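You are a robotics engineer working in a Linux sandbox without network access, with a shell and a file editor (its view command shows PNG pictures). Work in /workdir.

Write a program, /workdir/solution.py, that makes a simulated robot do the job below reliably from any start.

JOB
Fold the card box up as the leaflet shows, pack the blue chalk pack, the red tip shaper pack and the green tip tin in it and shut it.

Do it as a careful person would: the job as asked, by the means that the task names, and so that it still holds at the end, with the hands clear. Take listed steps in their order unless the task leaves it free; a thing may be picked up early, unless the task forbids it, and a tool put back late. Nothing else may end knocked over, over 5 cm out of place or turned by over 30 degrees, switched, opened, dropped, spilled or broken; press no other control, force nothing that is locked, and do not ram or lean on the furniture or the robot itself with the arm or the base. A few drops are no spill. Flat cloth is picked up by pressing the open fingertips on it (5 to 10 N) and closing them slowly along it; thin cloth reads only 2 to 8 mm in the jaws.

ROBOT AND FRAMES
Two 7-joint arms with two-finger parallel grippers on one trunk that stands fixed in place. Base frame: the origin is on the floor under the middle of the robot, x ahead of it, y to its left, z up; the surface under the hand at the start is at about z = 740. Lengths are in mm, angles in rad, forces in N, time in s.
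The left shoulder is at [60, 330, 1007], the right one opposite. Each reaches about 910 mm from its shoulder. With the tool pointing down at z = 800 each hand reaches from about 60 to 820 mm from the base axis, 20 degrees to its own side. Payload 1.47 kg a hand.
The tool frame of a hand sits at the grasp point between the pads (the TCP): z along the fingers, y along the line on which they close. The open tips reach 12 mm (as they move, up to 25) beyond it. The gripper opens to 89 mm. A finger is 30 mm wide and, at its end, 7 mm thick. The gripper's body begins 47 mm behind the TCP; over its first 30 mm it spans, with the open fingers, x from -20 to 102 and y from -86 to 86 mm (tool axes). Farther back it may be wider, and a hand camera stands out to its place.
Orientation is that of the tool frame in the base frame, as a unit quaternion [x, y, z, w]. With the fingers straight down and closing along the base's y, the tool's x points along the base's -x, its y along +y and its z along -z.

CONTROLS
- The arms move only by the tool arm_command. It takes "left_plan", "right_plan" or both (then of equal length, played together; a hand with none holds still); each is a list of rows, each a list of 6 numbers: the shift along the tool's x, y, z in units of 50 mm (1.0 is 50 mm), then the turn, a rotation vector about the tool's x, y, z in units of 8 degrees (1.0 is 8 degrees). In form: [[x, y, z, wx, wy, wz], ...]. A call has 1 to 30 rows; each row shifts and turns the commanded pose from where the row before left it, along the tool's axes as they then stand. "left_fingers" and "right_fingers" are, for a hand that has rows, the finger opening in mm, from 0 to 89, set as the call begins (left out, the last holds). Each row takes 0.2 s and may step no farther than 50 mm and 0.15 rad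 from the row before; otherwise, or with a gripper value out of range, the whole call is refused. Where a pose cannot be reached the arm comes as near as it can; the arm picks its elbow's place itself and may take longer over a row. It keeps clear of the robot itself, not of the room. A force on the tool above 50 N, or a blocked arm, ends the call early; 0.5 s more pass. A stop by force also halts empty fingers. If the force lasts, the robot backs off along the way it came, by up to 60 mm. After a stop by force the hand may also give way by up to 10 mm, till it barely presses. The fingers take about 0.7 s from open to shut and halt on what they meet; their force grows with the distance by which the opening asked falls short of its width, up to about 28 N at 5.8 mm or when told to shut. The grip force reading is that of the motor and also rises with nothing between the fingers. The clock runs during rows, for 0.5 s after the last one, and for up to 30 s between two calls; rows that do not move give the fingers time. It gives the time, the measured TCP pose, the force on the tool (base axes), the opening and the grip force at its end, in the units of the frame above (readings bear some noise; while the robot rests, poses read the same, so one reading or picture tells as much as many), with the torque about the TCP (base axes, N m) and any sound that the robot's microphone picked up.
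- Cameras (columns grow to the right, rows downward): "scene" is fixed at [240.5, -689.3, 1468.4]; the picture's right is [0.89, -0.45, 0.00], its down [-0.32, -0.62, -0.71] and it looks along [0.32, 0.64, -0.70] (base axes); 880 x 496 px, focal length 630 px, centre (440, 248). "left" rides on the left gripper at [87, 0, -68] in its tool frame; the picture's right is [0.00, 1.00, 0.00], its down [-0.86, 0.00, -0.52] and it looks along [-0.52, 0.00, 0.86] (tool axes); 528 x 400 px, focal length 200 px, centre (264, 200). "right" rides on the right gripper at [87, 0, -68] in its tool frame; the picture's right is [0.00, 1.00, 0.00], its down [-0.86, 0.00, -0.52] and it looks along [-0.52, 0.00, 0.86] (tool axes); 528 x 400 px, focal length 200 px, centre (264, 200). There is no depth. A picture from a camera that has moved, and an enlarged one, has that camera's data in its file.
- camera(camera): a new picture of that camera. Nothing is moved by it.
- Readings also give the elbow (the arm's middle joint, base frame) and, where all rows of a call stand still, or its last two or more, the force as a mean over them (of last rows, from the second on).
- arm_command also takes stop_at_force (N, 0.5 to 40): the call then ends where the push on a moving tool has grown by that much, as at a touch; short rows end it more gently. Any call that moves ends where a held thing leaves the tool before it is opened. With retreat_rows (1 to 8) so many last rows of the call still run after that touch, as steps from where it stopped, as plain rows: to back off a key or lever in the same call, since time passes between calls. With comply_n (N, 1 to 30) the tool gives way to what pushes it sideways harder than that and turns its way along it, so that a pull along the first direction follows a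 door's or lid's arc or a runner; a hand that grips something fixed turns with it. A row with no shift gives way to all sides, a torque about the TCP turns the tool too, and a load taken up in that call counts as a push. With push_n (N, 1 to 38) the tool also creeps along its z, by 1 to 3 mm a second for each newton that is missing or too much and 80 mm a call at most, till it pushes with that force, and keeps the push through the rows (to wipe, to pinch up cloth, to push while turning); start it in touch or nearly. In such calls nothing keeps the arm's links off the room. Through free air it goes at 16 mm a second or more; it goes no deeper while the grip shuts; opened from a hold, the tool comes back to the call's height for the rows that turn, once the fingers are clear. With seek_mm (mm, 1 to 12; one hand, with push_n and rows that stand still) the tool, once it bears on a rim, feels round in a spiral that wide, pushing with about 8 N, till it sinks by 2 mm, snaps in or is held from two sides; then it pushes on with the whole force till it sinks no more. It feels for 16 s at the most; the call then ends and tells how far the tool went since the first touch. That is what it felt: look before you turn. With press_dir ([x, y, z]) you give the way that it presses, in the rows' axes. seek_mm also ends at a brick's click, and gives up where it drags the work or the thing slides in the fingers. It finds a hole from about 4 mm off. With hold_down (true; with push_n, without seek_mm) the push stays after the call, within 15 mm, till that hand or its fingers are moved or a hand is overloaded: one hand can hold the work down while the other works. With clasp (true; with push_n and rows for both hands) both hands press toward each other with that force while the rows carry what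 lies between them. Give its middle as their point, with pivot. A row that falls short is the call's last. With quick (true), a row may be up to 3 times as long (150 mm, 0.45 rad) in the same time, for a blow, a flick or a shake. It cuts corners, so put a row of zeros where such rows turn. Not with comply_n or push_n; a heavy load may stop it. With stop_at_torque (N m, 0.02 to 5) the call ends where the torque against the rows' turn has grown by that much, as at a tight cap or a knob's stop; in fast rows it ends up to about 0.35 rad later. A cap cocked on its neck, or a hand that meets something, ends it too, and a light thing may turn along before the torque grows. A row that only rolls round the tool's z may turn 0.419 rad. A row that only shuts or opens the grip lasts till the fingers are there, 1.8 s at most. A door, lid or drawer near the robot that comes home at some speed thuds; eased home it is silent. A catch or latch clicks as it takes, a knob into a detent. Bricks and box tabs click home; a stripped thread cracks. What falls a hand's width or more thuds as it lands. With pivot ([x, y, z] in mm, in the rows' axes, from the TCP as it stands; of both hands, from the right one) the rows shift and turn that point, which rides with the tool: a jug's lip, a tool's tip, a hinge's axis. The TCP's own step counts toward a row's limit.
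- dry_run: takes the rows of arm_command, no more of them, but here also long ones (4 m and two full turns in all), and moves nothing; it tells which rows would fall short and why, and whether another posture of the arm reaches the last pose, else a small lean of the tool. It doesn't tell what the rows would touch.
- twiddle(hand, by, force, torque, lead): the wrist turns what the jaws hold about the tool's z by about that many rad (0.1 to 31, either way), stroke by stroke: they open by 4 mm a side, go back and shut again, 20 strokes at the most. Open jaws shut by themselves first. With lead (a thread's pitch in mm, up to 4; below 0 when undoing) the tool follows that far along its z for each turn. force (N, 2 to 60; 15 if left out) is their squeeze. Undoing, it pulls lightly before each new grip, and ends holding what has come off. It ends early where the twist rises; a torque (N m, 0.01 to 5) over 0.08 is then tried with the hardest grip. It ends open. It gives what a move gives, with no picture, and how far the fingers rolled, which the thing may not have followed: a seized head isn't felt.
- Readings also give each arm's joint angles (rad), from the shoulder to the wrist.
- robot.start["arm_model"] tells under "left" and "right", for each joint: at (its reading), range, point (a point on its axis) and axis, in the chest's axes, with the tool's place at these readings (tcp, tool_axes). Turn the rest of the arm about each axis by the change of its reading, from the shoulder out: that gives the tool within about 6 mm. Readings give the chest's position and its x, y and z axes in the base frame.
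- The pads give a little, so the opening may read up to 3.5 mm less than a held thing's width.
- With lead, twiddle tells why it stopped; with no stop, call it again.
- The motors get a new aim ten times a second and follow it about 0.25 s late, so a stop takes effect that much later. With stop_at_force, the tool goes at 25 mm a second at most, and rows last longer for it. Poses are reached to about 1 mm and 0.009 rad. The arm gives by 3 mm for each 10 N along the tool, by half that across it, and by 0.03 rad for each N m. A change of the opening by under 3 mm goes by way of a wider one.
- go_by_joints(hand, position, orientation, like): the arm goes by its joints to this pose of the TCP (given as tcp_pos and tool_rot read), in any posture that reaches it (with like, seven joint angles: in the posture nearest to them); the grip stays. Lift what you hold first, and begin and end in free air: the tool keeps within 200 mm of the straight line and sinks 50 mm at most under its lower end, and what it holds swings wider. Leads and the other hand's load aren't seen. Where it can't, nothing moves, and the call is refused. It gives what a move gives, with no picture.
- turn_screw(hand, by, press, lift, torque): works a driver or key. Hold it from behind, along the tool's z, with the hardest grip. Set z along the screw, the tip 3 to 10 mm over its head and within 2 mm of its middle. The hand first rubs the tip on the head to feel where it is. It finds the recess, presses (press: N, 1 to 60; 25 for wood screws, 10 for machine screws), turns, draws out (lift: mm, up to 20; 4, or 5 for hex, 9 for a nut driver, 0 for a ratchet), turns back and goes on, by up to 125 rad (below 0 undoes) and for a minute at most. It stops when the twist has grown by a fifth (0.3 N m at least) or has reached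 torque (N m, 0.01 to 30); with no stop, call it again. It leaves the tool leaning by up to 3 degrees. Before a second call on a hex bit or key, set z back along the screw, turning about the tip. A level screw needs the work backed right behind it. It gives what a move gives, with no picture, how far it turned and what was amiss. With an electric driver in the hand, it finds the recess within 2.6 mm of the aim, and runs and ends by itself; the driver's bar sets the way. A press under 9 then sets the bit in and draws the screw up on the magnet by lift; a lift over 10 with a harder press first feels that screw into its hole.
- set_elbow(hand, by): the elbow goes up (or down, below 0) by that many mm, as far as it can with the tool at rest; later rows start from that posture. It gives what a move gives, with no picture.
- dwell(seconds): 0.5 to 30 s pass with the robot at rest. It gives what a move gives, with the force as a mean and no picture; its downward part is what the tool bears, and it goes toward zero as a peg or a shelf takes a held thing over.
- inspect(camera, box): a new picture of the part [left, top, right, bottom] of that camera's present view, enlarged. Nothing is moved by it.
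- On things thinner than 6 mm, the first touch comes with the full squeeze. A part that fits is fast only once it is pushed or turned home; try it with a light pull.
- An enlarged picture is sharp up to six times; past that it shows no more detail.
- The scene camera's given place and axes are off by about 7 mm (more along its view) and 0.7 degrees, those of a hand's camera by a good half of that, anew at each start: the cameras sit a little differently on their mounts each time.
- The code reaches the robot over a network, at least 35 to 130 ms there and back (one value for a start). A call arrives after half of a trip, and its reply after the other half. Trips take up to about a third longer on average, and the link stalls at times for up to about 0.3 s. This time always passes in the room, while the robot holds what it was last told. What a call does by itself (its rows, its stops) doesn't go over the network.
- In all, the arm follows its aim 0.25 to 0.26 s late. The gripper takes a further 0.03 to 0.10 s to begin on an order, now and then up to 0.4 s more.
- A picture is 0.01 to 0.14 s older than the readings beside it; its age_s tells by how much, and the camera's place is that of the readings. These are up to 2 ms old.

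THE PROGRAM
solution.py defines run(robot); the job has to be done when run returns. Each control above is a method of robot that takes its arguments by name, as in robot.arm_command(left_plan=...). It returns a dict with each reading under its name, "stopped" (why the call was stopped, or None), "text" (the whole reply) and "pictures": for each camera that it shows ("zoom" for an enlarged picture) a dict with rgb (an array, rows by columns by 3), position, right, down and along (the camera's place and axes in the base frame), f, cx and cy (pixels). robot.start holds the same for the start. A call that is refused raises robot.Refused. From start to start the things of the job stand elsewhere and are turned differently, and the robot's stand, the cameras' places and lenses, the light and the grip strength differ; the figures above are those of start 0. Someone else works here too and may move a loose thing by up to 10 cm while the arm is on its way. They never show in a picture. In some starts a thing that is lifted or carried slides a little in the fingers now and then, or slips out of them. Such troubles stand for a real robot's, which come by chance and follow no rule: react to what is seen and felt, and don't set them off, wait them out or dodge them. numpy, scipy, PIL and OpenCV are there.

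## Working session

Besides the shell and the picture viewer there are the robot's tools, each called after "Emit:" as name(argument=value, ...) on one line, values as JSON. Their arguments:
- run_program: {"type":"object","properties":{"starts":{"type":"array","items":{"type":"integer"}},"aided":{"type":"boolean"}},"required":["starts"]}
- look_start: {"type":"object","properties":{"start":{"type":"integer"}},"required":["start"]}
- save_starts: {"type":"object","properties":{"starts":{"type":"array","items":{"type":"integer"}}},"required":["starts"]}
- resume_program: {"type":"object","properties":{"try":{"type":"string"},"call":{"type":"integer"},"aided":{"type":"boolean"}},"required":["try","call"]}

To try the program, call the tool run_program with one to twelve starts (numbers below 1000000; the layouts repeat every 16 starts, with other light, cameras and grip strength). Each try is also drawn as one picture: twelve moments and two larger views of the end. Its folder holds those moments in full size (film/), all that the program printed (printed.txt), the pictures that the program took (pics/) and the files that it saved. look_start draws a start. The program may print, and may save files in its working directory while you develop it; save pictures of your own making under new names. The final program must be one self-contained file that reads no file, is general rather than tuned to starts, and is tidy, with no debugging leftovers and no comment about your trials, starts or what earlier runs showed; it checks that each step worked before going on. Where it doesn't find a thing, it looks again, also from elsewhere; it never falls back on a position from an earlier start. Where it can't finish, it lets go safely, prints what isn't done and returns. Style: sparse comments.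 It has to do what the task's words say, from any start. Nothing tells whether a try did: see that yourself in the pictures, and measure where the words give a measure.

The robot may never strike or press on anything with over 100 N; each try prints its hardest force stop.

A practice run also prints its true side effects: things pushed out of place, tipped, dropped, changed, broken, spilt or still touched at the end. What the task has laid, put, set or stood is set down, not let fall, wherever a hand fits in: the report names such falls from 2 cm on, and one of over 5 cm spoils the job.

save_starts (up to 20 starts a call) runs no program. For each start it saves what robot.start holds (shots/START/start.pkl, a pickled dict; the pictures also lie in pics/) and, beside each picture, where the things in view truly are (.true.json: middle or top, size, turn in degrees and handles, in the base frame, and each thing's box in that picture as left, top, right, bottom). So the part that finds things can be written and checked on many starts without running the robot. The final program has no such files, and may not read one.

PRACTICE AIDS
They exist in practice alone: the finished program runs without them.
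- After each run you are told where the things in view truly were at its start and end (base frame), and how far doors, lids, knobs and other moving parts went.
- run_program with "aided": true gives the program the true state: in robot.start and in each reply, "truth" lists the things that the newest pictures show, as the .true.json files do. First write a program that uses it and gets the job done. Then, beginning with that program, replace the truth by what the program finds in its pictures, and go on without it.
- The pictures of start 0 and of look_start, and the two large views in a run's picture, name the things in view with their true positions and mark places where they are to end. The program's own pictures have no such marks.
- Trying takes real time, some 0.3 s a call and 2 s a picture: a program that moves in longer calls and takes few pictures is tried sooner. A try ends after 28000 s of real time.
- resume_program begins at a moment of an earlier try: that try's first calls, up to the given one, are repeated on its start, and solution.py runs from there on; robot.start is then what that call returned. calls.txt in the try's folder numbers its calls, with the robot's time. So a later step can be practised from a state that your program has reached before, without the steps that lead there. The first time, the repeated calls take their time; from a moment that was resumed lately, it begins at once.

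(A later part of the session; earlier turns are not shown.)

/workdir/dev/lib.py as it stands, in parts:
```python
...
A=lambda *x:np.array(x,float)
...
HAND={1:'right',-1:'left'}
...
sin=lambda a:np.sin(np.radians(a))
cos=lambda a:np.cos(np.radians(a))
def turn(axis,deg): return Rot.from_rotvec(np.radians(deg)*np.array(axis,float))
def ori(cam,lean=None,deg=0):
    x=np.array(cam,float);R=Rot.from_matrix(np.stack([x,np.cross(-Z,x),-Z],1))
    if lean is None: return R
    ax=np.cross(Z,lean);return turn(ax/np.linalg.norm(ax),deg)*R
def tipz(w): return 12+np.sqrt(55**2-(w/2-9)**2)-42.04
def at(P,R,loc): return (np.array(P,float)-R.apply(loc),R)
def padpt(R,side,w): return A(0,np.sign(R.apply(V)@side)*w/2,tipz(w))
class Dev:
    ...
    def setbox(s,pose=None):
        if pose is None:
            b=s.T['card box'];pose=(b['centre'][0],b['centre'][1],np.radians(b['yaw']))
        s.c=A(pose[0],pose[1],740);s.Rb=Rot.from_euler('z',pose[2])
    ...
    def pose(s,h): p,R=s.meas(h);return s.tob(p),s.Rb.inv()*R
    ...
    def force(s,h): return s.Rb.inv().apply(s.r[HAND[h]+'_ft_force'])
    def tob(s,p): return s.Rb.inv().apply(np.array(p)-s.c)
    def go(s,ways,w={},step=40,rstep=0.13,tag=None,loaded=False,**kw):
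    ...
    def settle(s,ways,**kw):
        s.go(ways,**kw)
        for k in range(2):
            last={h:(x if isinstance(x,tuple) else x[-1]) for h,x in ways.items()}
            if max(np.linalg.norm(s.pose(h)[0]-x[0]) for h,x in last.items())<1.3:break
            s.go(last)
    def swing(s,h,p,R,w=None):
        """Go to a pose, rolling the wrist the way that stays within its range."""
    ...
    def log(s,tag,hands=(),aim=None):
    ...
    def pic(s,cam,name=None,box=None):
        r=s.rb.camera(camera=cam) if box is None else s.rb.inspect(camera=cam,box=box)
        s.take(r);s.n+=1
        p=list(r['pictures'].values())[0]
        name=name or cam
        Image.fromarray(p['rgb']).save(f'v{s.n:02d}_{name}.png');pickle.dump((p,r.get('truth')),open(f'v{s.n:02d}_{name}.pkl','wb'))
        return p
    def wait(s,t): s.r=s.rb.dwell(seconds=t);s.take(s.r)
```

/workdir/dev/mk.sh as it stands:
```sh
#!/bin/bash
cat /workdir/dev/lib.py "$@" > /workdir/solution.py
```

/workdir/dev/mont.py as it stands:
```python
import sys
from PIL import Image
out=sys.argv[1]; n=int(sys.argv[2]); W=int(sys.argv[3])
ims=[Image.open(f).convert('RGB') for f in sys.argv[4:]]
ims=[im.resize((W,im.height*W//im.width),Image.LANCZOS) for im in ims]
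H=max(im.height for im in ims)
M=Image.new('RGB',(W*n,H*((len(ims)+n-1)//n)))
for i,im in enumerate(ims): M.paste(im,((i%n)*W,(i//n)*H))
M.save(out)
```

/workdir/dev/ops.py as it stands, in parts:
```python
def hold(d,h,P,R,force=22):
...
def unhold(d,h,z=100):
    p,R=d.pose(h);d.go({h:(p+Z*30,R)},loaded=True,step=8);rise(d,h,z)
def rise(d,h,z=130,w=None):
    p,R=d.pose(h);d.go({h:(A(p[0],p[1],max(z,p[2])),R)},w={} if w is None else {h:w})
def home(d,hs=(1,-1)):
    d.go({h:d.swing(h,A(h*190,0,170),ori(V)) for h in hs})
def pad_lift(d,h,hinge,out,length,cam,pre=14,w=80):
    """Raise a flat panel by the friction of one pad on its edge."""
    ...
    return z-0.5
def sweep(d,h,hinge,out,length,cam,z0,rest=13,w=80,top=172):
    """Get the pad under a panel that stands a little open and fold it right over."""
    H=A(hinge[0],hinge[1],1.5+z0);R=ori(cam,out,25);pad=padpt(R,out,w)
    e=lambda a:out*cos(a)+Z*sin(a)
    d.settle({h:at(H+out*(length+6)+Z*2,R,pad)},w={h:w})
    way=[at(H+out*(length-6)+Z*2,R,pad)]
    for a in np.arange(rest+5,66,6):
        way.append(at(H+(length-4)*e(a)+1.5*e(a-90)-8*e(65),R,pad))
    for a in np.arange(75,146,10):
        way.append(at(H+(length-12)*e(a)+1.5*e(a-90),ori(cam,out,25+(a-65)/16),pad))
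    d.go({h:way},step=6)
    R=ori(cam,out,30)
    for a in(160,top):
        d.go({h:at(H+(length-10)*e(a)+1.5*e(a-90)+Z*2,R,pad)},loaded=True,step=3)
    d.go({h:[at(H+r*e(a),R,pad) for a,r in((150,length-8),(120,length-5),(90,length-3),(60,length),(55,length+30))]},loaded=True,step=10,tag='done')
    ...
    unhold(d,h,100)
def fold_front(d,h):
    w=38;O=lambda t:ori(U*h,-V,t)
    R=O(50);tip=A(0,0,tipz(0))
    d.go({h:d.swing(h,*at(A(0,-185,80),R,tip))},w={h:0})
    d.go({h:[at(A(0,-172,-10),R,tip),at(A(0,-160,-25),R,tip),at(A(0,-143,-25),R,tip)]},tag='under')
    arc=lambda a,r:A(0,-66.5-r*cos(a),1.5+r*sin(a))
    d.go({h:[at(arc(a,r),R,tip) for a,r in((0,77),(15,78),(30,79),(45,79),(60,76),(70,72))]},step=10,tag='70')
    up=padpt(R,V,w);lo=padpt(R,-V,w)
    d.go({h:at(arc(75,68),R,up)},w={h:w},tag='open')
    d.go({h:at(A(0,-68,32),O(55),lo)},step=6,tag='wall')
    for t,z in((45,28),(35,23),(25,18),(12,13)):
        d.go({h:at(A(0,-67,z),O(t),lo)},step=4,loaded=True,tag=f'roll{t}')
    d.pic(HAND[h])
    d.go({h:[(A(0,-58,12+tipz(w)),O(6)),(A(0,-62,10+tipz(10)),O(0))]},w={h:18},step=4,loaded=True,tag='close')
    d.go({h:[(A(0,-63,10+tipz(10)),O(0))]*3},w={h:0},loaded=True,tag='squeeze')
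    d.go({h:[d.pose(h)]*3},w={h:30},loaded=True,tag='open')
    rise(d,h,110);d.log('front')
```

Emit:
run_program(starts=[11], aided=true)

```text
start 11: the program ran to its end; ended at 168 s after 94 calls; force stops 0; side effects: none; picture: runs/016_start11/film.png
truly, at the start (base frame, mm): card box middle [529.0, 9.0, 741.0], turned -78.0 degrees; blue chalk pack middle [512.0, 270.0, 752.0], turned -150.0 degrees; card box inside top [530.0, 9.0, 743.0], turned -78.0 degrees; red tip shaper pack middle [631.0, 245.0, 750.0], turned -20.0 degrees; green tip tin middle [673.0, -188.0, 749.0], turned 111.0 degrees; card box left side middle [507.0, 114.0, 741.0], turned to 0.0 degrees (shut 90.0, open 0.0); card box left front ear middle [418.0, 96.0, 741.0], turned to -0.0 degrees (shut 90.0, open 0.0); card box left back ear middle [592.0, 132.0, 741.0], turned to 0.0 degrees (shut 90.0, open 0.0); card box right front ear middle [462.0, -116.0, 741.0], turned to -0.0 degrees (shut 90.0, open 0.0); card box right side middle [551.0, -97.0, 741.0], turned to 0.0 degrees (shut 90.0, open 0.0); card box inner wall middle [394.0, -20.0, 741.0], turned to 0.0 degrees (shut 90.0, open 0.0); card box wall top middle [418.0, -15.0, 741.0], turned to -0.0 degrees (shut 90.0, open 0.0); card box front wall middle [442.0, -10.0, 741.0], turned to -0.0 degrees (shut 90.0, open 0.0); card box left lid wing middle [679.0, 140.0, 741.0], turned to 0.0 degrees (shut 90.0, open 0.0); card box back wall middle [615.0, 27.0, 741.0], turned to -0.0 degrees (shut 90.0, open 0.0); card box right back ear middle [637.0, -79.0, 741.0], turned to 0.0 degrees (shut 90.0, open 0.0)
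truly, at the end (base frame, mm): card box middle [482.0, 7.0, 741.0], turned -84.0 degrees; blue chalk pack middle [512.0, 270.0, 752.0], turned -150.0 degrees; card box inside top [484.0, 8.0, 743.0], turned -84.0 degrees; red tip shaper pack middle [631.0, 245.0, 750.0], turned -20.0 degrees; green tip tin middle [673.0, -188.0, 749.0], turned 111.0 degrees; card box left side middle [473.0, 104.0, 761.0], turned to 61.3 degrees (shut 90.0, open 0.0); card box right side middle [492.0, -89.0, 761.0], turned to 62.2 degrees (shut 90.0, open 0.0); card box right front ear middle [429.0, -71.0, 773.0], turned to 95.5 degrees (shut 90.0, open 0.0); card box left front ear middle [415.0, 74.0, 773.0], turned to 95.8 degrees (shut 90.0, open 0.0); card box left back ear middle [560.0, 114.0, 759.0], turned to -4.7 degrees (shut 90.0, open 0.0); card box right back ear middle [579.0, -82.0, 759.0], turned to -5.0 degrees (shut 90.0, open 0.0); card box inner wall middle [418.0, 1.0, 796.0], turned to 1.5 degrees (shut 90.0, open 0.0); card box wall top middle [398.0, -1.0, 781.0], turned to 82.1 degrees (shut 90.0, open 0.0); card box front wall middle [405.0, 0.0, 760.0], turned to 60.6 degrees (shut 90.0, open 0.0); card box left lid wing middle [646.0, 122.0, 742.0], turned to 0.0 degrees (shut 90.0, open 0.0); card box right lid wing middle [665.0, -73.0, 742.0], turned to 0.0 degrees (shut 90.0, open 0.0)
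truly, parts that move: card box left side turns from 90 (shut) to 0 (open) degrees: 0 at the start, 0 to 142.7 on the way, 61.3 at the end; card box left front ear turns from 90 (shut) to 0 (open) degrees: -0 at the start, -17.7 to 172.1 on the way, 95.8 at the end; card box left back ear turns from 90 (shut) to 0 (open) degrees: 0 at the start, -17.7 to 0.3 on the way, -4.7 at the end; card box right front ear turns from 90 (shut) to 0 (open) degrees: -0 at the start, -19.1 to 172.1 on the way, 95.5 at the end; card box right side turns from 90 (shut) to 0 (open) degrees: 0 at the start, 0 to 143.2 on the way, 62.2 at the end; card box inner wall turns from 90 (shut) to 0 (open) degrees: 0 at the start, -0.7 to 10.7 on the way, 1.5 at the end; card box wall top turns from 90 (shut) to 0 (open) degrees: -0 at the start, -0 to 147.1 on the way, 82.1 at the end; card box front wall turns from 90 (shut) to 0 (open) degrees: -0 at the start, -0 to 109.9 on the way, 60.6 at the end
-59,2,-85,t0)
39s lift: R(74,-5,31) F(12,-3,5) w83 E11/1 | RS=35 b(-3,3,1,-86,t0)
53s done: R(102,-20,94) F(-1,0,-0) w80 | RS=79 RFE=-5 RBE=-5 b(-3,3,1,-87,t0)
64s squeeze: R(84,-37,40) F(-6,1,0) w8 E4/1 | RS=89 RFE=172 RBE=-5 b(0,4,1,-86,t0)
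67s ear: | RS=72 RFE=88 RBE=-5 b(0,4,1,-86,t0)
96s lift: L(-74,-4,29) F(-15,-4,4) w83 E11/1 | LS=33 RS=72 RFE=88 RBE=-5 b(3,5,1,-84,t0)
110s done: L(-102,-21,95) F(-1,-0,1) w80 | LS=78 RS=72 LFE=-5 RFE=88 LBE=-5 RBE=-5 b(3,5,1,-84,t0)
120s squeeze: L(-83,-37,38) F(5,1,0) w8 E4/1 | LS=89 RS=72 LFE=172 RFE=88 LBE=-5 RBE=-5 b(1,5,1,-84,t0)
122s ear: | LS=71 RS=72 LFE=92 RFE=88 LBE=-5 RBE=-5 b(0,5,1,-85,t0)
143s under: R(1,-163,-8) F(0,-0,0) w0 | LS=71 RS=72 LFE=89 RFE=88 LBE=-5 RBE=-5 b(1,1,1,-85,t0)
147s 70: R(0,-109,86) F(-1,-1,-0) w0 | LS=71 RS=72 LFE=89 RFE=88 LBE=-5 RBE=-5 FW=70 WT=7 IW=6 b(1,2,1,-85,t0)
148s open: R(1,-116,68) F(0,-2,1) w38 | LS=71 RS=72 LFE=89 RFE=88 LBE=-5 RBE=-5 FW=74 WT=6 IW=5 b(1,2,1,-85,t0)
150s wall: R(-0,-78,60) F(0,-4,2) w38 | LS=69 RS=70 LFE=138 RFE=141 LBE=-5 RBE=-5 FW=102 WT=10 IW=7 b(2,3,1,-85,t0)
151s roll45: R(-0,-71,59) F(3,-3,6) w39 | LS=68 RS=68 LFE=149 RFE=152 LBE=-5 RBE=-5 FW=106 WT=22 IW=11 b(2,3,1,-85,t0)
152s roll35: R(-1,-64,56) F(3,-1,8) w39 | LS=66 RS=66 LFE=149 RFE=150 LBE=-5 RBE=-5 FW=107 WT=51 IW=11 b(2,3,1,-85,t0)
153s roll25: R(-1,-58,51) F(1,-3,8) w38 E4/1 | LS=63 RS=63 LFE=164 RFE=164 LBE=-5 RBE=-5 FW=110 WT=79 IW=8 b(2,3,1,-85,t0)
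155s roll12: R(-1,-50,42) F(-0,1,4) w38 E4/1 | LS=61 RS=61 LFE=171 RFE=171 LBE=-5 RBE=-5 FW=110 WT=106 IW=7 b(2,3,1,-85,t0)
156s close: R(-1,-56,45) F(2,5,21) w20 E12/2 | LS=61 RS=61 LFE=165 RFE=165 LBE=-5 RBE=-5 FW=90 WT=140 IW=4 b(2,3,1,-85,t0)
158s squeeze: R(-1,-58,45) F(3,3,21) w19 E12/2 | LS=61 RS=61 LFE=163 RFE=163 LBE=-5 RBE=-5 FW=86 WT=147 b(2,3,1,-85,t0)
159s open: R(-3,-58,44) F(-1,0,-0) w30 | LS=61 RS=61 LFE=162 RFE=162 LBE=-5 RBE=-5 FW=83 WT=144 IW=6 b(2,3,1,-85,t0)
160s None: R(-3,-58,55) F(0,1,-0) w30 E55/0 [right hand out of reach, approached as far as the arm can: row 1 (row 1: the arm would meet the other arm; short by 20.0 mm and 0.0 rad)] | LS=61 RS=61 LFE=162 RFE=162 LBE=-5 RBE=-5 FW=83 WT=144 IW=6 b(2,3,1,-85,t0)
160s front: [right hand out of reach, approached as far as the arm can: row 1 (row 1: the arm would meet the other arm; short by 20.0 mm and 0.0 rad)] | LS=61 RS=61 LFE=162 RFE=162 LBE=-5 RBE=-5 FW=83 WT=144 IW=6 b(2,3,1,-85,t0)
168s end: | LS=61 RS=62 LFE=96 RFE=96 LBE=-5 RBE=-5 FW=61 WT=82 b(1,1,1,-84,t0)
```

```bash
cd /workdir; head -8 runs/016_start11/printed.txt; ls runs/016_start11; python3 dev/mont.py view/m.png 3 700 runs/016_start11/v0[3-8]*.png; grep -n camera runs/016_start11/calls.txt
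```

```text
12s press: R(-1,0,15) F(0,-2,5) w89 E4/0 |  b(0,0,1,-78,t0)
15s drag: R(-23,-95,15) F(1,1,12) w89 E4/0 |  b(-12,-58,1,-85,t0)
19s dragged: |  b(-12,-59,2,-85,t0)
39s lift: R(74,-5,31) F(12,-3,5) w83 E11/1 | RS=35 b(-3,3,1,-86,t0)
53s done: R(102,-20,94) F(-1,0,-0) w80 | RS=79 RFE=-5 RBE=-5 b(-3,3,1,-87,t0)
64s squeeze: R(84,-37,40) F(-6,1,0) w8 E4/1 | RS=89 RFE=172 RBE=-5 b(0,4,1,-86,t0)
67s ear: | RS=72 RFE=88 RBE=-5 b(0,4,1,-86,t0)
96s lift: L(-74,-4,29) F(-15,-4,4) w83 E11/1 | LS=33 RS=72 RFE=88 RBE=-5 b(3,5,1,-84,t0)
calls.txt
film
film.png
pics
printed.txt
solution.py
v01_scene.pkl
v01_scene.png
v02_left.pkl
v02_left.png
v03_scene.pkl
v03_scene.png
v04_scene.pkl
v04_scene.png
v05_left.pkl
v05_left.png
v06_right.pkl
v06_right.png
v07_right.pkl
v07_right.png
v08_scene.pkl
v08_scene.png
2:2 6.4 s camera
3:3 6.8 s camera
68:68 128.2 s camera
73:73 135.1 s camera
74:74 135.4 s camera
84:84 154.8 s camera
89:89 159.7 s camera
94:94 167.7 s camera
```

View /workdir/view/m.png

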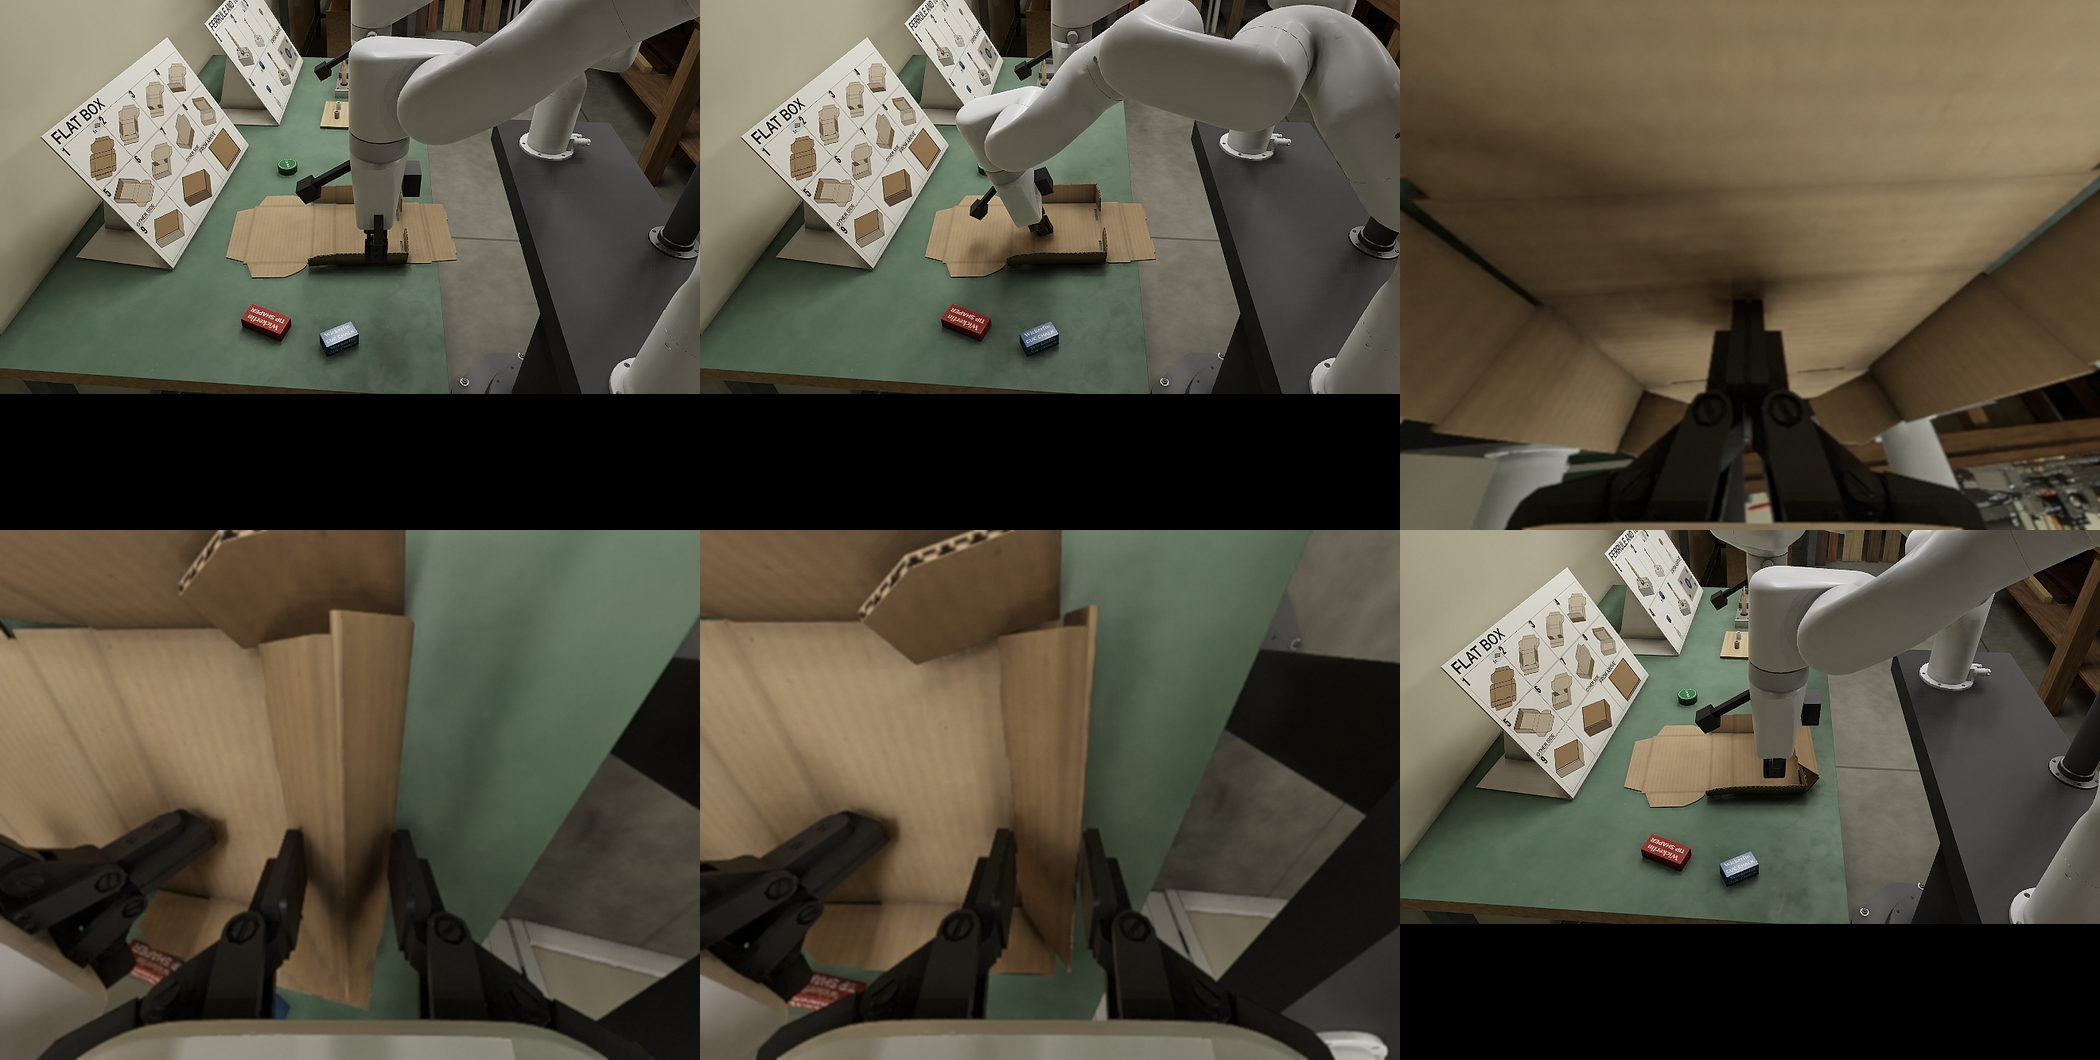

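```bash
cd /workdir; sed -n 1,45p runs/016_start11/calls.txt | tr '\n' ';'
cat > dev/e7.py <<'E'
def run(robot):
    d=Dev(robot);d.pic('scene');d.setbox()
    s=h=1;out=U*s;length=43.2
    hold(d,-s,(-s*20,42),ori(V,A(-s*0.4,0.9,0),22),32)
    z0=pad_lift(d,s,(s*86.5,-5),out,43.2,V)
    w=80;cam=V;rest=13
    H=A(s*86.5,-20,1.5+z0);R=ori(cam,out,25);pad=padpt(R,out,w)
    e=lambda a:out*cos(a)+Z*sin(a)
    d.settle({h:at(H+out*(length+6)+Z*2,R,pad)},w={h:w})
    way=[at(H+out*(length-6)+Z*2,R,pad)]
    for a in np.arange(rest+5,66,6):
        way.append(at(H+(length-4)*e(a)+1.5*e(a-90)-8*e(65),R,pad))
    for a in np.arange(75,146,10):
        way.append(at(H+(length-12)*e(a)+1.5*e(a-90),ori(cam,out,25+(a-65)/16),pad))
    d.go({h:way},step=6,tag='145')
    R=ori(cam,out,30)
    for u,z in((30,12),(33,4),(35,-4),(36,-10),(36,-16)):
        d.go({h:at(H-out*u+Z*z,R,pad)},loaded=True,step=3,tag=f'p{z}')
    d.pic('right')
    d.go({h:[at(H+r*e(a),R,pad) for a,r in((150,length-8),(120,length-5),(90,length-3),(60,length),(55,length+30))]},loaded=True,step=6,tag='done')
    d.wait(5);d.pic('right');d.log('rest')
E
dev/mk.sh dev/ops.py dev/e7.py
```

```text
1 6.2 s arm_command;2 6.4 s camera;3 6.8 s camera;4 8.7 s arm_command;5 9.7 s arm_command;6 11.3 s arm_command;7 12.2 s arm_command;8 14.8 s arm_command;9 16.4 s arm_command;10 17.4 s arm_command;11 19.4 s arm_command;12 21.1 s arm_command;13 22.1 s arm_command;14 23.6 s arm_command;15 25.8 s arm_command;16 28.0 s arm_command;17 29.2 s arm_command;18 30.2 s arm_command;19 31.7 s arm_command;20 34.5 s arm_command;21 39.3 s arm_command;22 41.3 s arm_command;23 42.5 s arm_command;24 46.9 s arm_command;25 48.1 s arm_command;26 49.9 s arm_command;27 53.1 s arm_command;28 54.9 s arm_command;29 55.9 s arm_command;30 59.7 s arm_command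;31 61.9 s arm_command;32 62.8 s arm_command;33 64.0 s arm_command;34 65.5 s arm_command;35 67.3 s arm_command;36 69.6 s arm_command;37 71.0 s arm_command;38 72.0 s arm_command;39 73.6 s arm_command;40 76.1 s arm_command;41 78.0 s arm_command;42 79.5 s arm_command;43 81.7 s arm_command;44 83.9 s arm_command;45 85.7 s arm_command;
```

Emit:
resume_program(try="runs/016_start11", call=11, aided=true)

```text
start 11: the program ran to its end; ended at 66 s after 24 calls; force stops 0; side effects: care box is still touched; picture: runs/017_start11/film.png
truly, at the start (base frame, mm): card box middle [529.0, 9.0, 741.0], turned -78.0 degrees; blue chalk pack middle [512.0, 270.0, 752.0], turned -150.0 degrees; card box inside top [530.0, 9.0, 743.0], turned -78.0 degrees; red tip shaper pack middle [631.0, 245.0, 750.0], turned -20.0 degrees; green tip tin middle [673.0, -188.0, 749.0], turned 111.0 degrees; card box left side middle [507.0, 114.0, 741.0], turned to 0.0 degrees (shut 90.0, open 0.0); card box left front ear middle [418.0, 96.0, 741.0], turned to -0.0 degrees (shut 90.0, open 0.0); card box left back ear middle [592.0, 132.0, 741.0], turned to 0.0 degrees (shut 90.0, open 0.0); card box right front ear middle [462.0, -116.0, 741.0], turned to -0.0 degrees (shut 90.0, open 0.0); card box right side middle [551.0, -97.0, 741.0], turned to 0.0 degrees (shut 90.0, open 0.0); card box inner wall middle [394.0, -20.0, 741.0], turned to 0.0 degrees (shut 90.0, open 0.0); card box wall top middle [418.0, -15.0, 741.0], turned to -0.0 degrees (shut 90.0, open 0.0); card box front wall middle [442.0, -10.0, 741.0], turned to -0.0 degrees (shut 90.0, open 0.0); card box left lid wing middle [679.0, 140.0, 741.0], turned to 0.0 degrees (shut 90.0, open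 0.0); card box back wall middle [615.0, 27.0, 741.0], turned to -0.0 degrees (shut 90.0, open 0.0); card box right back ear middle [637.0, -79.0, 741.0], turned to 0.0 degrees (shut 90.0, open 0.0)
truly, at the end (base frame, mm): card box middle [472.0, 11.0, 741.0], turned -87.0 degrees; blue chalk pack middle [512.0, 270.0, 752.0], turned -150.0 degrees; card box inside top [473.0, 11.0, 743.0], turned -87.0 degrees; red tip shaper pack middle [631.0, 245.0, 750.0], turned -20.0 degrees; green tip tin middle [673.0, -188.0, 749.0], turned 111.0 degrees; card box back wall middle [560.0, 16.0, 741.0], turned to 0.3 degrees (shut 90.0, open 0.0); card box right side middle [477.0, -78.0, 763.0], turned to 83.4 degrees (shut 90.0, open 0.0); card box left back ear middle [553.0, 123.0, 742.0], turned to 0.4 degrees (shut 90.0, open 0.0); card box right front ear middle [387.0, -87.0, 762.0], turned to -8.9 degrees (shut 90.0, open 0.0); card box left side middle [466.0, 119.0, 742.0], turned to 0.2 degrees (shut 90.0, open 0.0); card box right back ear middle [564.0, -77.0, 762.0], turned to -8.9 degrees (shut 90.0, open 0.0); card box lid middle [643.0, 20.0, 742.0], turned to -0.3 degrees (shut 90.0, open 0.0); card box front wall middle [384.0, 6.0, 742.0], turned to 0.1 degrees (shut 90.0, open 0.0); card box left lid wing middle [640.0, 118.0, 742.0], turned to 0.0 degrees (shut 90.0, open 0.0); card box left front ear middle [376.0, 114.0, 742.0], turned to 0.0 degrees (shut 90.0, open 0.0); card box wall top middle [359.0, 5.0, 742.0], turned to -0.0 degrees (shut 90.0, open 0.0)
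truly, parts that move: card box left side turns from 90 (shut) to 0 (open) degrees: 0 at the start, 0 to 0.2 on the way, 0.2 at the end; card box left front ear turns from 90 (shut) to 0 (open) degrees: -0 at the start, -0 to -0 on the way, 0 at the end; card box left back ear turns from 90 (shut) to 0 (open) degrees: 0 at the start, 0 to 0.4 on the way, 0.4 at the end; card box right front ear turns from 90 (shut) to 0 (open) degrees: -0 at the start, -23.3 to -0 on the way, -8.9 at the end; card box right side turns from 90 (shut) to 0 (open) degrees: 0 at the start, 0 to 144.5 on the way, 83.4 at the end; card box inner wall turns from 90 (shut) to 0 (open) degrees: 0 at the start, 0 to 0 on the way, -0 at the end; card box wall top turns from 90 (shut) to 0 (open) degrees: -0 at the start, -0 to -0 on the way, -0 at the end; card box front wall turns from 90 (shut) to 0 (open) degrees: -0 at the start, -0 to 0.1 on the way, 0.1 at the end
40s lift: R(74,-5,31) F(13,-4,5) w83 E11/1 | RS=37 b(-3,4,1,-87,t0)
49s 145: R(37,-20,56) F(3,2,3) w81 | RS=134 b(-3,4,1,-87,t0)
50s p12: R(37,-19,49) F(9,-1,7) w83 E8/1 | RS=138 RFE=-7 RBE=-7 b(-3,4,1,-87,t0)
51s p4: R(38,-19,40) F(15,-3,7) w84 E11/1 | RS=143 RFE=-18 RBE=-18 b(-3,4,1,-87,t0)
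52s p-4: R(29,-20,32) F(6,0,2) w84 E5/0 | RS=144 RFE=-22 RBE=-22 b(-3,4,1,-87,t0)
54s p-10: R(29,-20,27) F(7,-2,6) w82 E6/0 | RS=144 RFE=-21 RBE=-21 b(-3,4,1,-87,t0)
55s p-16: R(29,-20,22) F(9,-1,8) w81 E6/0 | RS=144 RFE=-23 RBE=-23 b(-3,5,1,-87,t0)
60s done: R(103,-20,95) F(1,1,0) w80 | RS=83 RFE=-9 RBE=-9 b(-3,5,1,-87,t0)
66s rest: | RS=83 RFE=-9 RBE=-9 b(-3,5,1,-87,t0)
```

```bash
cd /workdir; ls runs/017_start11; python3 dev/mont.py view/m.png 2 700 runs/017_start11/v0[23]*.png
```

```text
calls.txt
film
film.png
pics
printed.txt
solution.py
v01_scene.pkl
v01_scene.png
v02_right.pkl
v02_right.png
v03_right.pkl
v03_right.png
```

View /workdir/view/m.png

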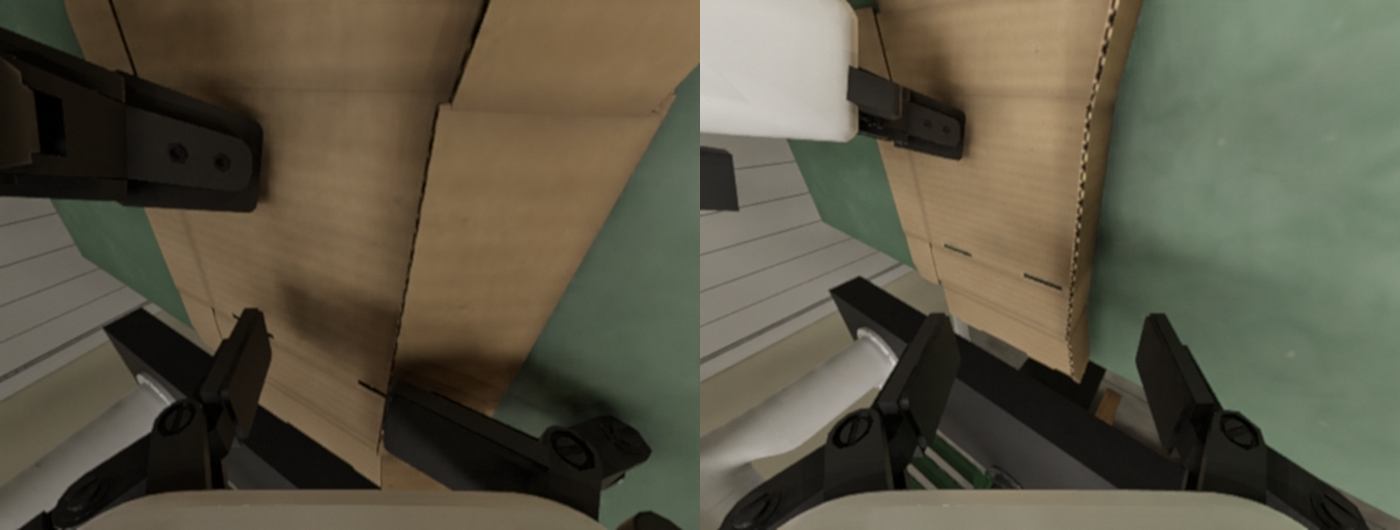

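```bash
cd /workdir; tail -3 runs/017_start11/calls.txt
cat > dev/e7.py <<'E'
def run(robot):
    d=Dev(robot);d.pic('scene');d.setbox()
    s=h=1;out=U*s
    H=A(s*86.5,-20,1.5);e=lambda a:out*cos(a)+Z*sin(a)
    R=ori(V,out,15);tip=A(0,0,tipz(0))
    P=lambda a,r=30:at(H+r*e(a)+7*e(a-90),R,tip)
    d.go({h:at(H+out*25+Z*70,R,tip)},w={h:0})
    d.go({h:[P(65),P(90),P(105),P(120),P(135,28),P(145,27)]},step=6,tag='145')
    for f in(10,20,35):
        d.go({h:[d.pose(h)]*8},push_n=f,press_dir=[float(x) for x in R.inv().apply(e(245))],tag=f'f{f}')
    d.pic('right')
    d.go({h:[P(140),P(120),P(105),P(90),P(65)]},step=6,loaded=True,tag='done')
    rise(d,h,90);d.log('rest')
E
dev/mk.sh dev/ops.py dev/e7.py
```

```text
33 60.2 s arm_command
34 65.8 s dwell
35 66.0 s camera
```

Emit:
resume_program(try="runs/017_start11", call=35, aided=true)

```text
start 11: the program ran to its end; ended at 83 s after 9 calls; force stops 0; side effects: care box is still touched; picture: runs/018_start11/film.png
truly, at the start (base frame, mm): card box middle [529.0, 9.0, 741.0], turned -78.0 degrees; blue chalk pack middle [512.0, 270.0, 752.0], turned -150.0 degrees; card box inside top [530.0, 9.0, 743.0], turned -78.0 degrees; red tip shaper pack middle [631.0, 245.0, 750.0], turned -20.0 degrees; green tip tin middle [673.0, -188.0, 749.0], turned 111.0 degrees; card box left side middle [507.0, 114.0, 741.0], turned to 0.0 degrees (shut 90.0, open 0.0); card box left front ear middle [418.0, 96.0, 741.0], turned to -0.0 degrees (shut 90.0, open 0.0); card box left back ear middle [592.0, 132.0, 741.0], turned to 0.0 degrees (shut 90.0, open 0.0); card box right front ear middle [462.0, -116.0, 741.0], turned to -0.0 degrees (shut 90.0, open 0.0); card box right side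 middle [551.0, -97.0, 741.0], turned to 0.0 degrees (shut 90.0, open 0.0); card box inner wall middle [394.0, -20.0, 741.0], turned to 0.0 degrees (shut 90.0, open 0.0); card box wall top middle [418.0, -15.0, 741.0], turned to -0.0 degrees (shut 90.0, open 0.0); card box front wall middle [442.0, -10.0, 741.0], turned to -0.0 degrees (shut 90.0, open 0.0); card box left lid wing middle [679.0, 140.0, 741.0], turned to 0.0 degrees (shut 90.0, open 0.0); card box back wall middle [615.0, 27.0, 741.0], turned to -0.0 degrees (shut 90.0, open 0.0); card box right back ear middle [637.0, -79.0, 741.0], turned to 0.0 degrees (shut 90.0, open 0.0)
truly, at the end (base frame, mm): card box middle [472.0, 11.0, 741.0], turned -87.0 degrees; blue chalk pack middle [512.0, 270.0, 752.0], turned -150.0 degrees; card box inside top [474.0, 11.0, 743.0], turned -87.0 degrees; red tip shaper pack middle [631.0, 245.0, 750.0], turned -20.0 degrees; green tip tin middle [673.0, -188.0, 749.0], turned 111.0 degrees; card box back wall middle [561.0, 15.0, 741.0], turned to 0.4 degrees (shut 90.0, open 0.0); card box right side middle [477.0, -74.0, 763.0], turned to 92.9 degrees (shut 90.0, open 0.0); card box right front ear middle [394.0, -96.0, 764.0], turned to -40.5 degrees (shut 90.0, open 0.0); card box left back ear middle [555.0, 123.0, 742.0], turned to 0.4 degrees (shut 90.0, open 0.0); card box left side middle [467.0, 119.0, 742.0], turned to 0.2 degrees (shut 90.0, open 0.0); card box right back ear middle [559.0, -86.0, 764.0], turned to -40.5 degrees (shut 90.0, open 0.0); card box lid middle [644.0, 19.0, 742.0], turned to -0.3 degrees (shut 90.0, open 0.0); card box front wall middle [384.0, 7.0, 742.0], turned to 0.1 degrees (shut 90.0, open 0.0); card box left lid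 wing middle [641.0, 117.0, 742.0], turned to 0.0 degrees (shut 90.0, open 0.0); card box left front ear middle [377.0, 114.0, 742.0], turned to 0.0 degrees (shut 90.0, open 0.0); card box wall top middle [359.0, 5.0, 742.0], turned to -0.0 degrees (shut 90.0, open 0.0)
truly, parts that move: card box left side turns from 90 (shut) to 0 (open) degrees: 0 at the start, 0 to 0.2 on the way, 0.2 at the end; card box left front ear turns from 90 (shut) to 0 (open) degrees: -0 at the start, -0 to -0 on the way, 0 at the end; card box left back ear turns from 90 (shut) to 0 (open) degrees: 0 at the start, 0 to 0.4 on the way, 0.4 at the end; card box right front ear turns from 90 (shut) to 0 (open) degrees: -0 at the start, -78.9 to -0 on the way, -40.5 at the end; card box right side turns from 90 (shut) to 0 (open) degrees: 0 at the start, 0 to 161.5 on the way, 92.9 at the end; card box inner wall turns from 90 (shut) to 0 (open) degrees: 0 at the start, 0 to 0 on the way, -0 at the end; card box wall top turns from 90 (shut) to 0 (open) degrees: -0 at the start, -0 to -0 on the way, -0 at the end; card box front wall turns from 90 (shut) to 0 (open) degrees: -0 at the start, -0 to 0.2 on the way, 0.1 at the end
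72s 145: R(75,-20,47) F(1,1,3) w0 | RS=136 RFE=-9 RBE=-9 b(0,0,1,-87,t0)
74s f10: R(72,-20,43) F(1,-2,9) w0 E5/0 | RS=143 RFE=-20 RBE=-20 b(0,0,1,-87,t0)
77s f20: R(68,-20,39) F(3,-3,13) w0 E6/0 | RS=154 RFE=-53 RBE=-53 b(0,0,1,-87,t0)
79s f35: R(67,-20,35) F(12,-11,33) w0 E4/0 | RS=162 RFE=-79 RBE=-79 b(0,0,1,-87,t0)
82s done: R(108,-20,35) F(1,-0,0) w0 E15/1 | RS=93 RFE=-40 RBE=-40 b(0,0,1,-87,t0)
83s rest: | RS=93 RFE=-40 RBE=-40 b(0,0,1,-87,t0)
```

```bash
cd /workdir
cat > dev/e7.py <<'E'
def test(d,h,name,spot,w,force,t,a,cam=V,step=10):
    d.setbox();R=ori(cam);tip=A(0,0,tipz(w));P=A(spot[0],spot[1],3)
    d.go({h:d.swing(h,*at(P+Z*25,R,tip))},w={h:w})
    d.go({h:at(P+Z*6,R,tip)})
    d.go({h:at(P-Z*6,R,tip)},stop_at_force=3,step=3)
    p,R=d.pose(h);p=p-Z*(force-2)*0.55
    d.go({h:(p,R)},loaded=True);f0=d.force(h);d.setbox0=d.T['card box']['centre']
    t=A(*t,0)
    d.go({h:[(p+t*k,turn(Z,a*k)*R) for k in np.linspace(0.25,1,4)]},loaded=True,step=step);f1=d.force(h)
    p,R=d.pose(h);d.go({h:(p+Z*30,R)},loaded=True,step=10)
    b=d.T['card box'];yaw=b['yaw']-d.Rb.as_euler('xyz',degrees=True)[2]
    print(name,'F',f0,f1,'moved',d.tob(b['centre'])+turn(Z,yaw).apply(P)-P,'turn',round(yaw),'w',d.r[HAND[h]+'_grip_width'])
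def run(robot):
    d=Dev(robot);d.pic('scene');d.setbox()
    test(d,1,'closed 15',(0,20),0,15,(0,40),0)
    test(d,1,'open 22',(0,20),89,22,(0,-40),0)
    test(d,1,'open 22 lat',(0,20),89,22,(30,0),0)
    test(d,1,'w40 15',(0,20),40,15,(-30,0),0)
    test(d,1,'open 15 slow',(0,20),89,15,(0,-40),0,step=3)
    test(d,1,'open 20 turn',(0,20),89,20,(0,0),-12)
    test(d,1,'open 20 turn side',(108,0),80,20,(0,0),12,cam=U)
E
dev/mk.sh dev/ops.py dev/e7.py
```

```text
(no output)
```

Emit:
resume_program(try="runs/016_start11", call=11, aided=true)

```text
start 11: the program ran to its end; ended at 76 s after 43 calls; force stops 0; side effects: none; picture: runs/019_start11/film.png
truly, at the start (base frame, mm): card box middle [529.0, 9.0, 741.0], turned -78.0 degrees; blue chalk pack middle [512.0, 270.0, 752.0], turned -150.0 degrees; card box inside top [530.0, 9.0, 743.0], turned -78.0 degrees; red tip shaper pack middle [631.0, 245.0, 750.0], turned -20.0 degrees; green tip tin middle [673.0, -188.0, 749.0], turned 111.0 degrees; card box left side middle [507.0, 114.0, 741.0], turned to 0.0 degrees (shut 90.0, open 0.0); card box left front ear middle [418.0, 96.0, 741.0], turned to -0.0 degrees (shut 90.0, open 0.0); card box left back ear middle [592.0, 132.0, 741.0], turned to 0.0 degrees (shut 90.0, open 0.0); card box right front ear middle [462.0, -116.0, 741.0], turned to -0.0 degrees (shut 90.0, open 0.0); card box right side middle [551.0, -97.0, 741.0], turned to 0.0 degrees (shut 90.0, open 0.0); card box inner wall middle [394.0, -20.0, 741.0], turned to 0.0 degrees (shut 90.0, open 0.0); card box wall top middle [418.0, -15.0, 741.0], turned to -0.0 degrees (shut 90.0, open 0.0); card box front wall middle [442.0, -10.0, 741.0], turned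 to -0.0 degrees (shut 90.0, open 0.0); card box left lid wing middle [679.0, 140.0, 741.0], turned to 0.0 degrees (shut 90.0, open 0.0); card box back wall middle [615.0, 27.0, 741.0], turned to -0.0 degrees (shut 90.0, open 0.0); card box right back ear middle [637.0, -79.0, 741.0], turned to 0.0 degrees (shut 90.0, open 0.0)
truly, at the end (base frame, mm): card box middle [438.0, 8.0, 742.0], turned -82.0 degrees; blue chalk pack middle [512.0, 270.0, 752.0], turned -150.0 degrees; card box inside top [440.0, 8.0, 743.0], turned -82.0 degrees; red tip shaper pack middle [631.0, 245.0, 750.0], turned -20.0 degrees; green tip tin middle [673.0, -188.0, 749.0], turned 111.0 degrees; card box right side middle [453.0, -99.0, 742.0], turned to -0.0 degrees (shut 90.0, open 0.0); card box right back ear middle [539.0, -87.0, 742.0], turned to 0.2 degrees (shut 90.0, open 0.0); card box right front ear middle [363.0, -111.0, 742.0], turned to 0.2 degrees (shut 90.0, open 0.0); card box front wall middle [351.0, -4.0, 742.0], turned to 0.3 degrees (shut 90.0, open 0.0); card box back wall middle [526.0, 20.0, 742.0], turned to 0.0 degrees (shut 90.0, open 0.0); card box wall top middle [326.0, -7.0, 742.0], turned to -0.0 degrees (shut 90.0, open 0.0); card box inner wall middle [302.0, -10.0, 742.0], turned to -0.0 degrees (shut 90.0, open 0.0); card box right lid wing middle [624.0, -65.0, 742.0], turned to 0.0 degrees (shut 90.0, open 0.0); card box left back ear middle [510.0, 127.0, 742.0], turned to 0.4 degrees (shut 90.0, open 0.0); card box left side middle [423.0, 115.0, 742.0], turned to 0.3 degrees (shut 90.0, open 0.0); card box lid middle [608.0, 31.0, 742.0], turned to -0.0 degrees (shut 90.0, open 0.0)
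truly, parts that move: card box left side turns from 90 (shut) to 0 (open) degrees: 0 at the start, 0 to 0.3 on the way, 0.3 at the end; card box left front ear turns from 90 (shut) to 0 (open) degrees: -0 at the start, -0 to -0 on the way, 0 at the end; card box left back ear turns from 90 (shut) to 0 (open) degrees: 0 at the start, 0 to 0.4 on the way, 0.4 at the end; card box right front ear turns from 90 (shut) to 0 (open) degrees: -0 at the start, -0 to 0.2 on the way, 0.2 at the end; card box right side turns from 90 (shut) to 0 (open) degrees: 0 at the start, -0.1 to 0.3 on the way, -0 at the end; card box inner wall turns from 90 (shut) to 0 (open) degrees: 0 at the start, 0 to 0 on the way, -0 at the end; card box wall top turns from 90 (shut) to 0 (open) degrees: -0 at the start, -0 to -0 on the way, -0 at the end; card box front wall turns from 90 (shut) to 0 (open) degrees: -0 at the start, -0 to 0.3 on the way, 0.3 at the end
closed 15 F [ 1.9 -4.4 12. ] [ 0.8 -4.9 12.7] moved [-1.4 34.2  1. ] turn 1 w 0.0
36s None: R(-1,-16,23) F(1,-0,1) w89 E20/0 STOP row 4 (right hand): the held thing left the tool; the comma |  b(-3,-30,2,-84,t0)
open 22 F [ 2.9 -6.1 16.7] [-0.2  3.8  9.8] moved [ -3.1 -29.8   2. ] turn 0 w 89.1
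43s None: R(30,19,16) F(-0,-0,5) w89 E29/1 STOP row 3 (right hand): the held thing left the tool; the comma |  b(21,2,1,-84,t0)
open 22 lat F [ 1.6 -7.4 18.9] [-6.3 -1.7 15.2] moved [21.3  1.8  1. ] turn 0 w 88.6
50s None: R(-30,20,33) F(-0,1,0) w40 E24/0 STOP row 3 (right hand): the held thing left the tool; the comma |  b(-21,2,1,-84,t0)
w40 15 F [ 1.9 -3.3 13.2] [ 5.1 -1.1 11.7] moved [-20.9   2.2   1. ] turn 0 w 39.9
60s None: R(1,-19,18) F(1,-0,0) w88 E25/0 STOP row 3 (right hand): the held thing left the tool; the comma |  b(1,-32,1,-84,t0)
open 15 slow F [ 1.3 -3.7 11.9] [-0.3  1.6  7. ] moved [  0.6 -32.2   1. ] turn 0 w 88.5
67s None: R(2,21,20) F(0,1,-0) w88 E23/1 STOP row 3 (right hand): the held thing left the tool; the comma |  b(-1,-1,2,-84,t0)
open 20 turn F [ 3.4 -6.3 19.3] [ 2.2  2.1 10.3] moved [-1.1 -0.9  2. ] turn 0 w 88.4
76s None: R(107,1,26) F(1,0,1) w80 E20/0 STOP row 4 (right hand): the held thing left the tool; the comma |  b(2,-2,2,-82,t0)
open 20 turn side F [ 0.6 -3.1 17. ] [-1.4 -1.3 16.7] moved [1.7 1.6 2. ] turn 2 w 79.6
```

```bash
cd /workdir
python3 - <<'E'
s=open('/workdir/dev/ops.py').read()
a=s.index('def sweep(');b=s.index('def fold_front')
new='''def sweep(d,h,hinge,out,length,cam,z0,rest=13,w=80):
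    """Get the pad under a panel that stands a little open and fold it past upright."""
    H=A(hinge[0],hinge[1],1.5+z0);R=ori(cam,out,25);pad=padpt(R,out,w)
    e=lambda a:out*cos(a)+Z*sin(a)
    d.settle({h:at(H+out*(length+6)+Z*2,R,pad)},w={h:w})
    way=[at(H+out*(length-6)+Z*2,R,pad)]
    for a in np.arange(rest+5,66,6):
        way.append(at(H+(length-4)*e(a)+1.5*e(a-90)-8*e(65),R,pad))
    for a in np.arange(75,126,10):
        way.append(at(H+(length-12)*e(a)+1.5*e(a-90),R,pad))
    way+=[at(H+r*e(a),R,pad) for a,r in((90,length-3),(60,length),(55,length+35))]
    d.go({h:way},step=8)
TIP=A(0,0,tipz(0))
def crease(d,h,hinge,out,cam,force=24):
    H=A(hinge[0],hinge[1],1.5);e=lambda a:out*cos(a)+Z*sin(a);R=ori(cam,out,15)
    P=lambda a,r=30:at(H+r*e(a)+7*e(a-90),R,TIP)
    d.go({h:[at(H+out*42+Z*65,R,TIP)]*2},w={h:0})
    d.go({h:[P(45,38),P(65),P(90),P(105),P(120),P(135,28),P(145,27)]},step=8)
    d.go({h:[d.pose(h)]*15},push_n=force,press_dir=[float(x) for x in R.inv().apply(e(250))],tag='press')
    d.go({h:[P(140),P(120),P(105),P(90),P(70),at(H+out*22+Z*65,R,TIP)]},step=8,tag='side')
def fold_side(d,s):
    out=U*s
    z=pad_lift(d,s,(s*86.5,-5),out,43.2,V)
    sweep(d,s,(s*86.5,-20),out,43.2,V,z)
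    crease(d,s,(s*86.5,-20),out,V)
def fold_ear(d,s,e,top=152):
    """e=-1 front, +1 back."""
    h=s;R=ori(V)
    def P(b,z=9,r=32):
        n=A(s*cos(b),e*sin(b),0);off=1.5+max(15*abs(n[1])+6.5*abs(n[0]),10*abs(n[1])+12.5*abs(n[0]))
        return at(A(s*86.5,e*63.3,z)+r*A(-s*sin(b),e*cos(b),0)+off*n,R,TIP)
    d.go({h:d.swing(h,*P(-55,65))},w={h:0})
    d.go({h:[P(-55)]})
    d.go({h:[P(b) for b in np.linspace(-40,top,14)]},step=8,tag='ear')
    d.go({h:[P(b) for b in np.linspace(top-15,65,6)]+[P(65,65)]},step=12,tag='back')
def nudge(d,s):
    R=ori(V);P=lambda u,z:at(A(s*(u+12.5),-15,z),R,TIP)
    d.go({s:[P(108,65),P(108,25)]})
    d.go({s:[P(86,25)]*2},step=8,tag='nudge')
    d.go({s:[P(105,25),P(105,70)]},step=20,tag='nudged')
def drag(d,goal,spots,force=14):
    R=d.Rb.inv()*ori(U)
    P={h:A(*spots[h],3) for h in HAND}
    d.go({h:d.swing(h,*at(P[h]+Z*50,R,TIP)) for h in HAND},w={1:0,-1:0})
    d.go({h:at(P[h]+Z*4,R,TIP) for h in HAND})
    d.go({h:[d.pose(h)]*10 for h in HAND},push_n=force,tag='press')
    t=d.tob((goal[0],goal[1],740));a=(goal[2]-d.Rb.as_euler('xyz',degrees=True)[2]+180)%360-180
    d.go({h:[(t*k+turn(Z,a*k).apply(d.pose(h)[0]),R) for k in np.linspace(0.1,1,10)] for h in HAND},step=15,push_n=force,tag='drag')
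    d.go({h:(d.pose(h)[0]+Z*80,R) for h in HAND},tag='up')
'''
s=s[:a]+new+s[b:]
s=s.replace("    d.pic(HAND[h])\n    d.go({h:[(A(0,-58","    d.go({h:[(A(0,-58")
open('/workdir/dev/ops.py','w').write(s)
E
cat > dev/e6.py <<'E'
def grip(d,h,P=(20,38),lean=(0.5,0.85),deg=24):
    d.setbox();hold(d,h,(h*P[0],P[1]),ori(V,A(h*lean[0],lean[1],0),deg),32)
def swap(d,h):
    home(d,[-h]);unhold(d,h);home(d,[h])
def run(robot):
    d=Dev(robot);d.setbox()
    home(d)
    d.pic('scene')
    drag(d,(440,10,-90),{1:(108,88),-1:(-108,88)})
    d.setbox();home(d);d.log('dragged')
    grip(d,-1);fold_side(d,1);swap(d,-1)
    grip(d,1);fold_side(d,-1);fold_ear(d,-1,-1);nudge(d,-1);swap(d,1)
    grip(d,-1);fold_ear(d,1,-1);nudge(d,1)
    d.pic('scene');d.pic('left');d.setbox();d.show=('LS','RS','LFE','RFE','FW','WT','IW')
    fold_front(d,1)
    d.pic('right')
    swap(d,-1);d.log('end')
    d.pic('scene')
E
dev/mk.sh dev/ops.py dev/e6.py
```

```text
(no output)
```

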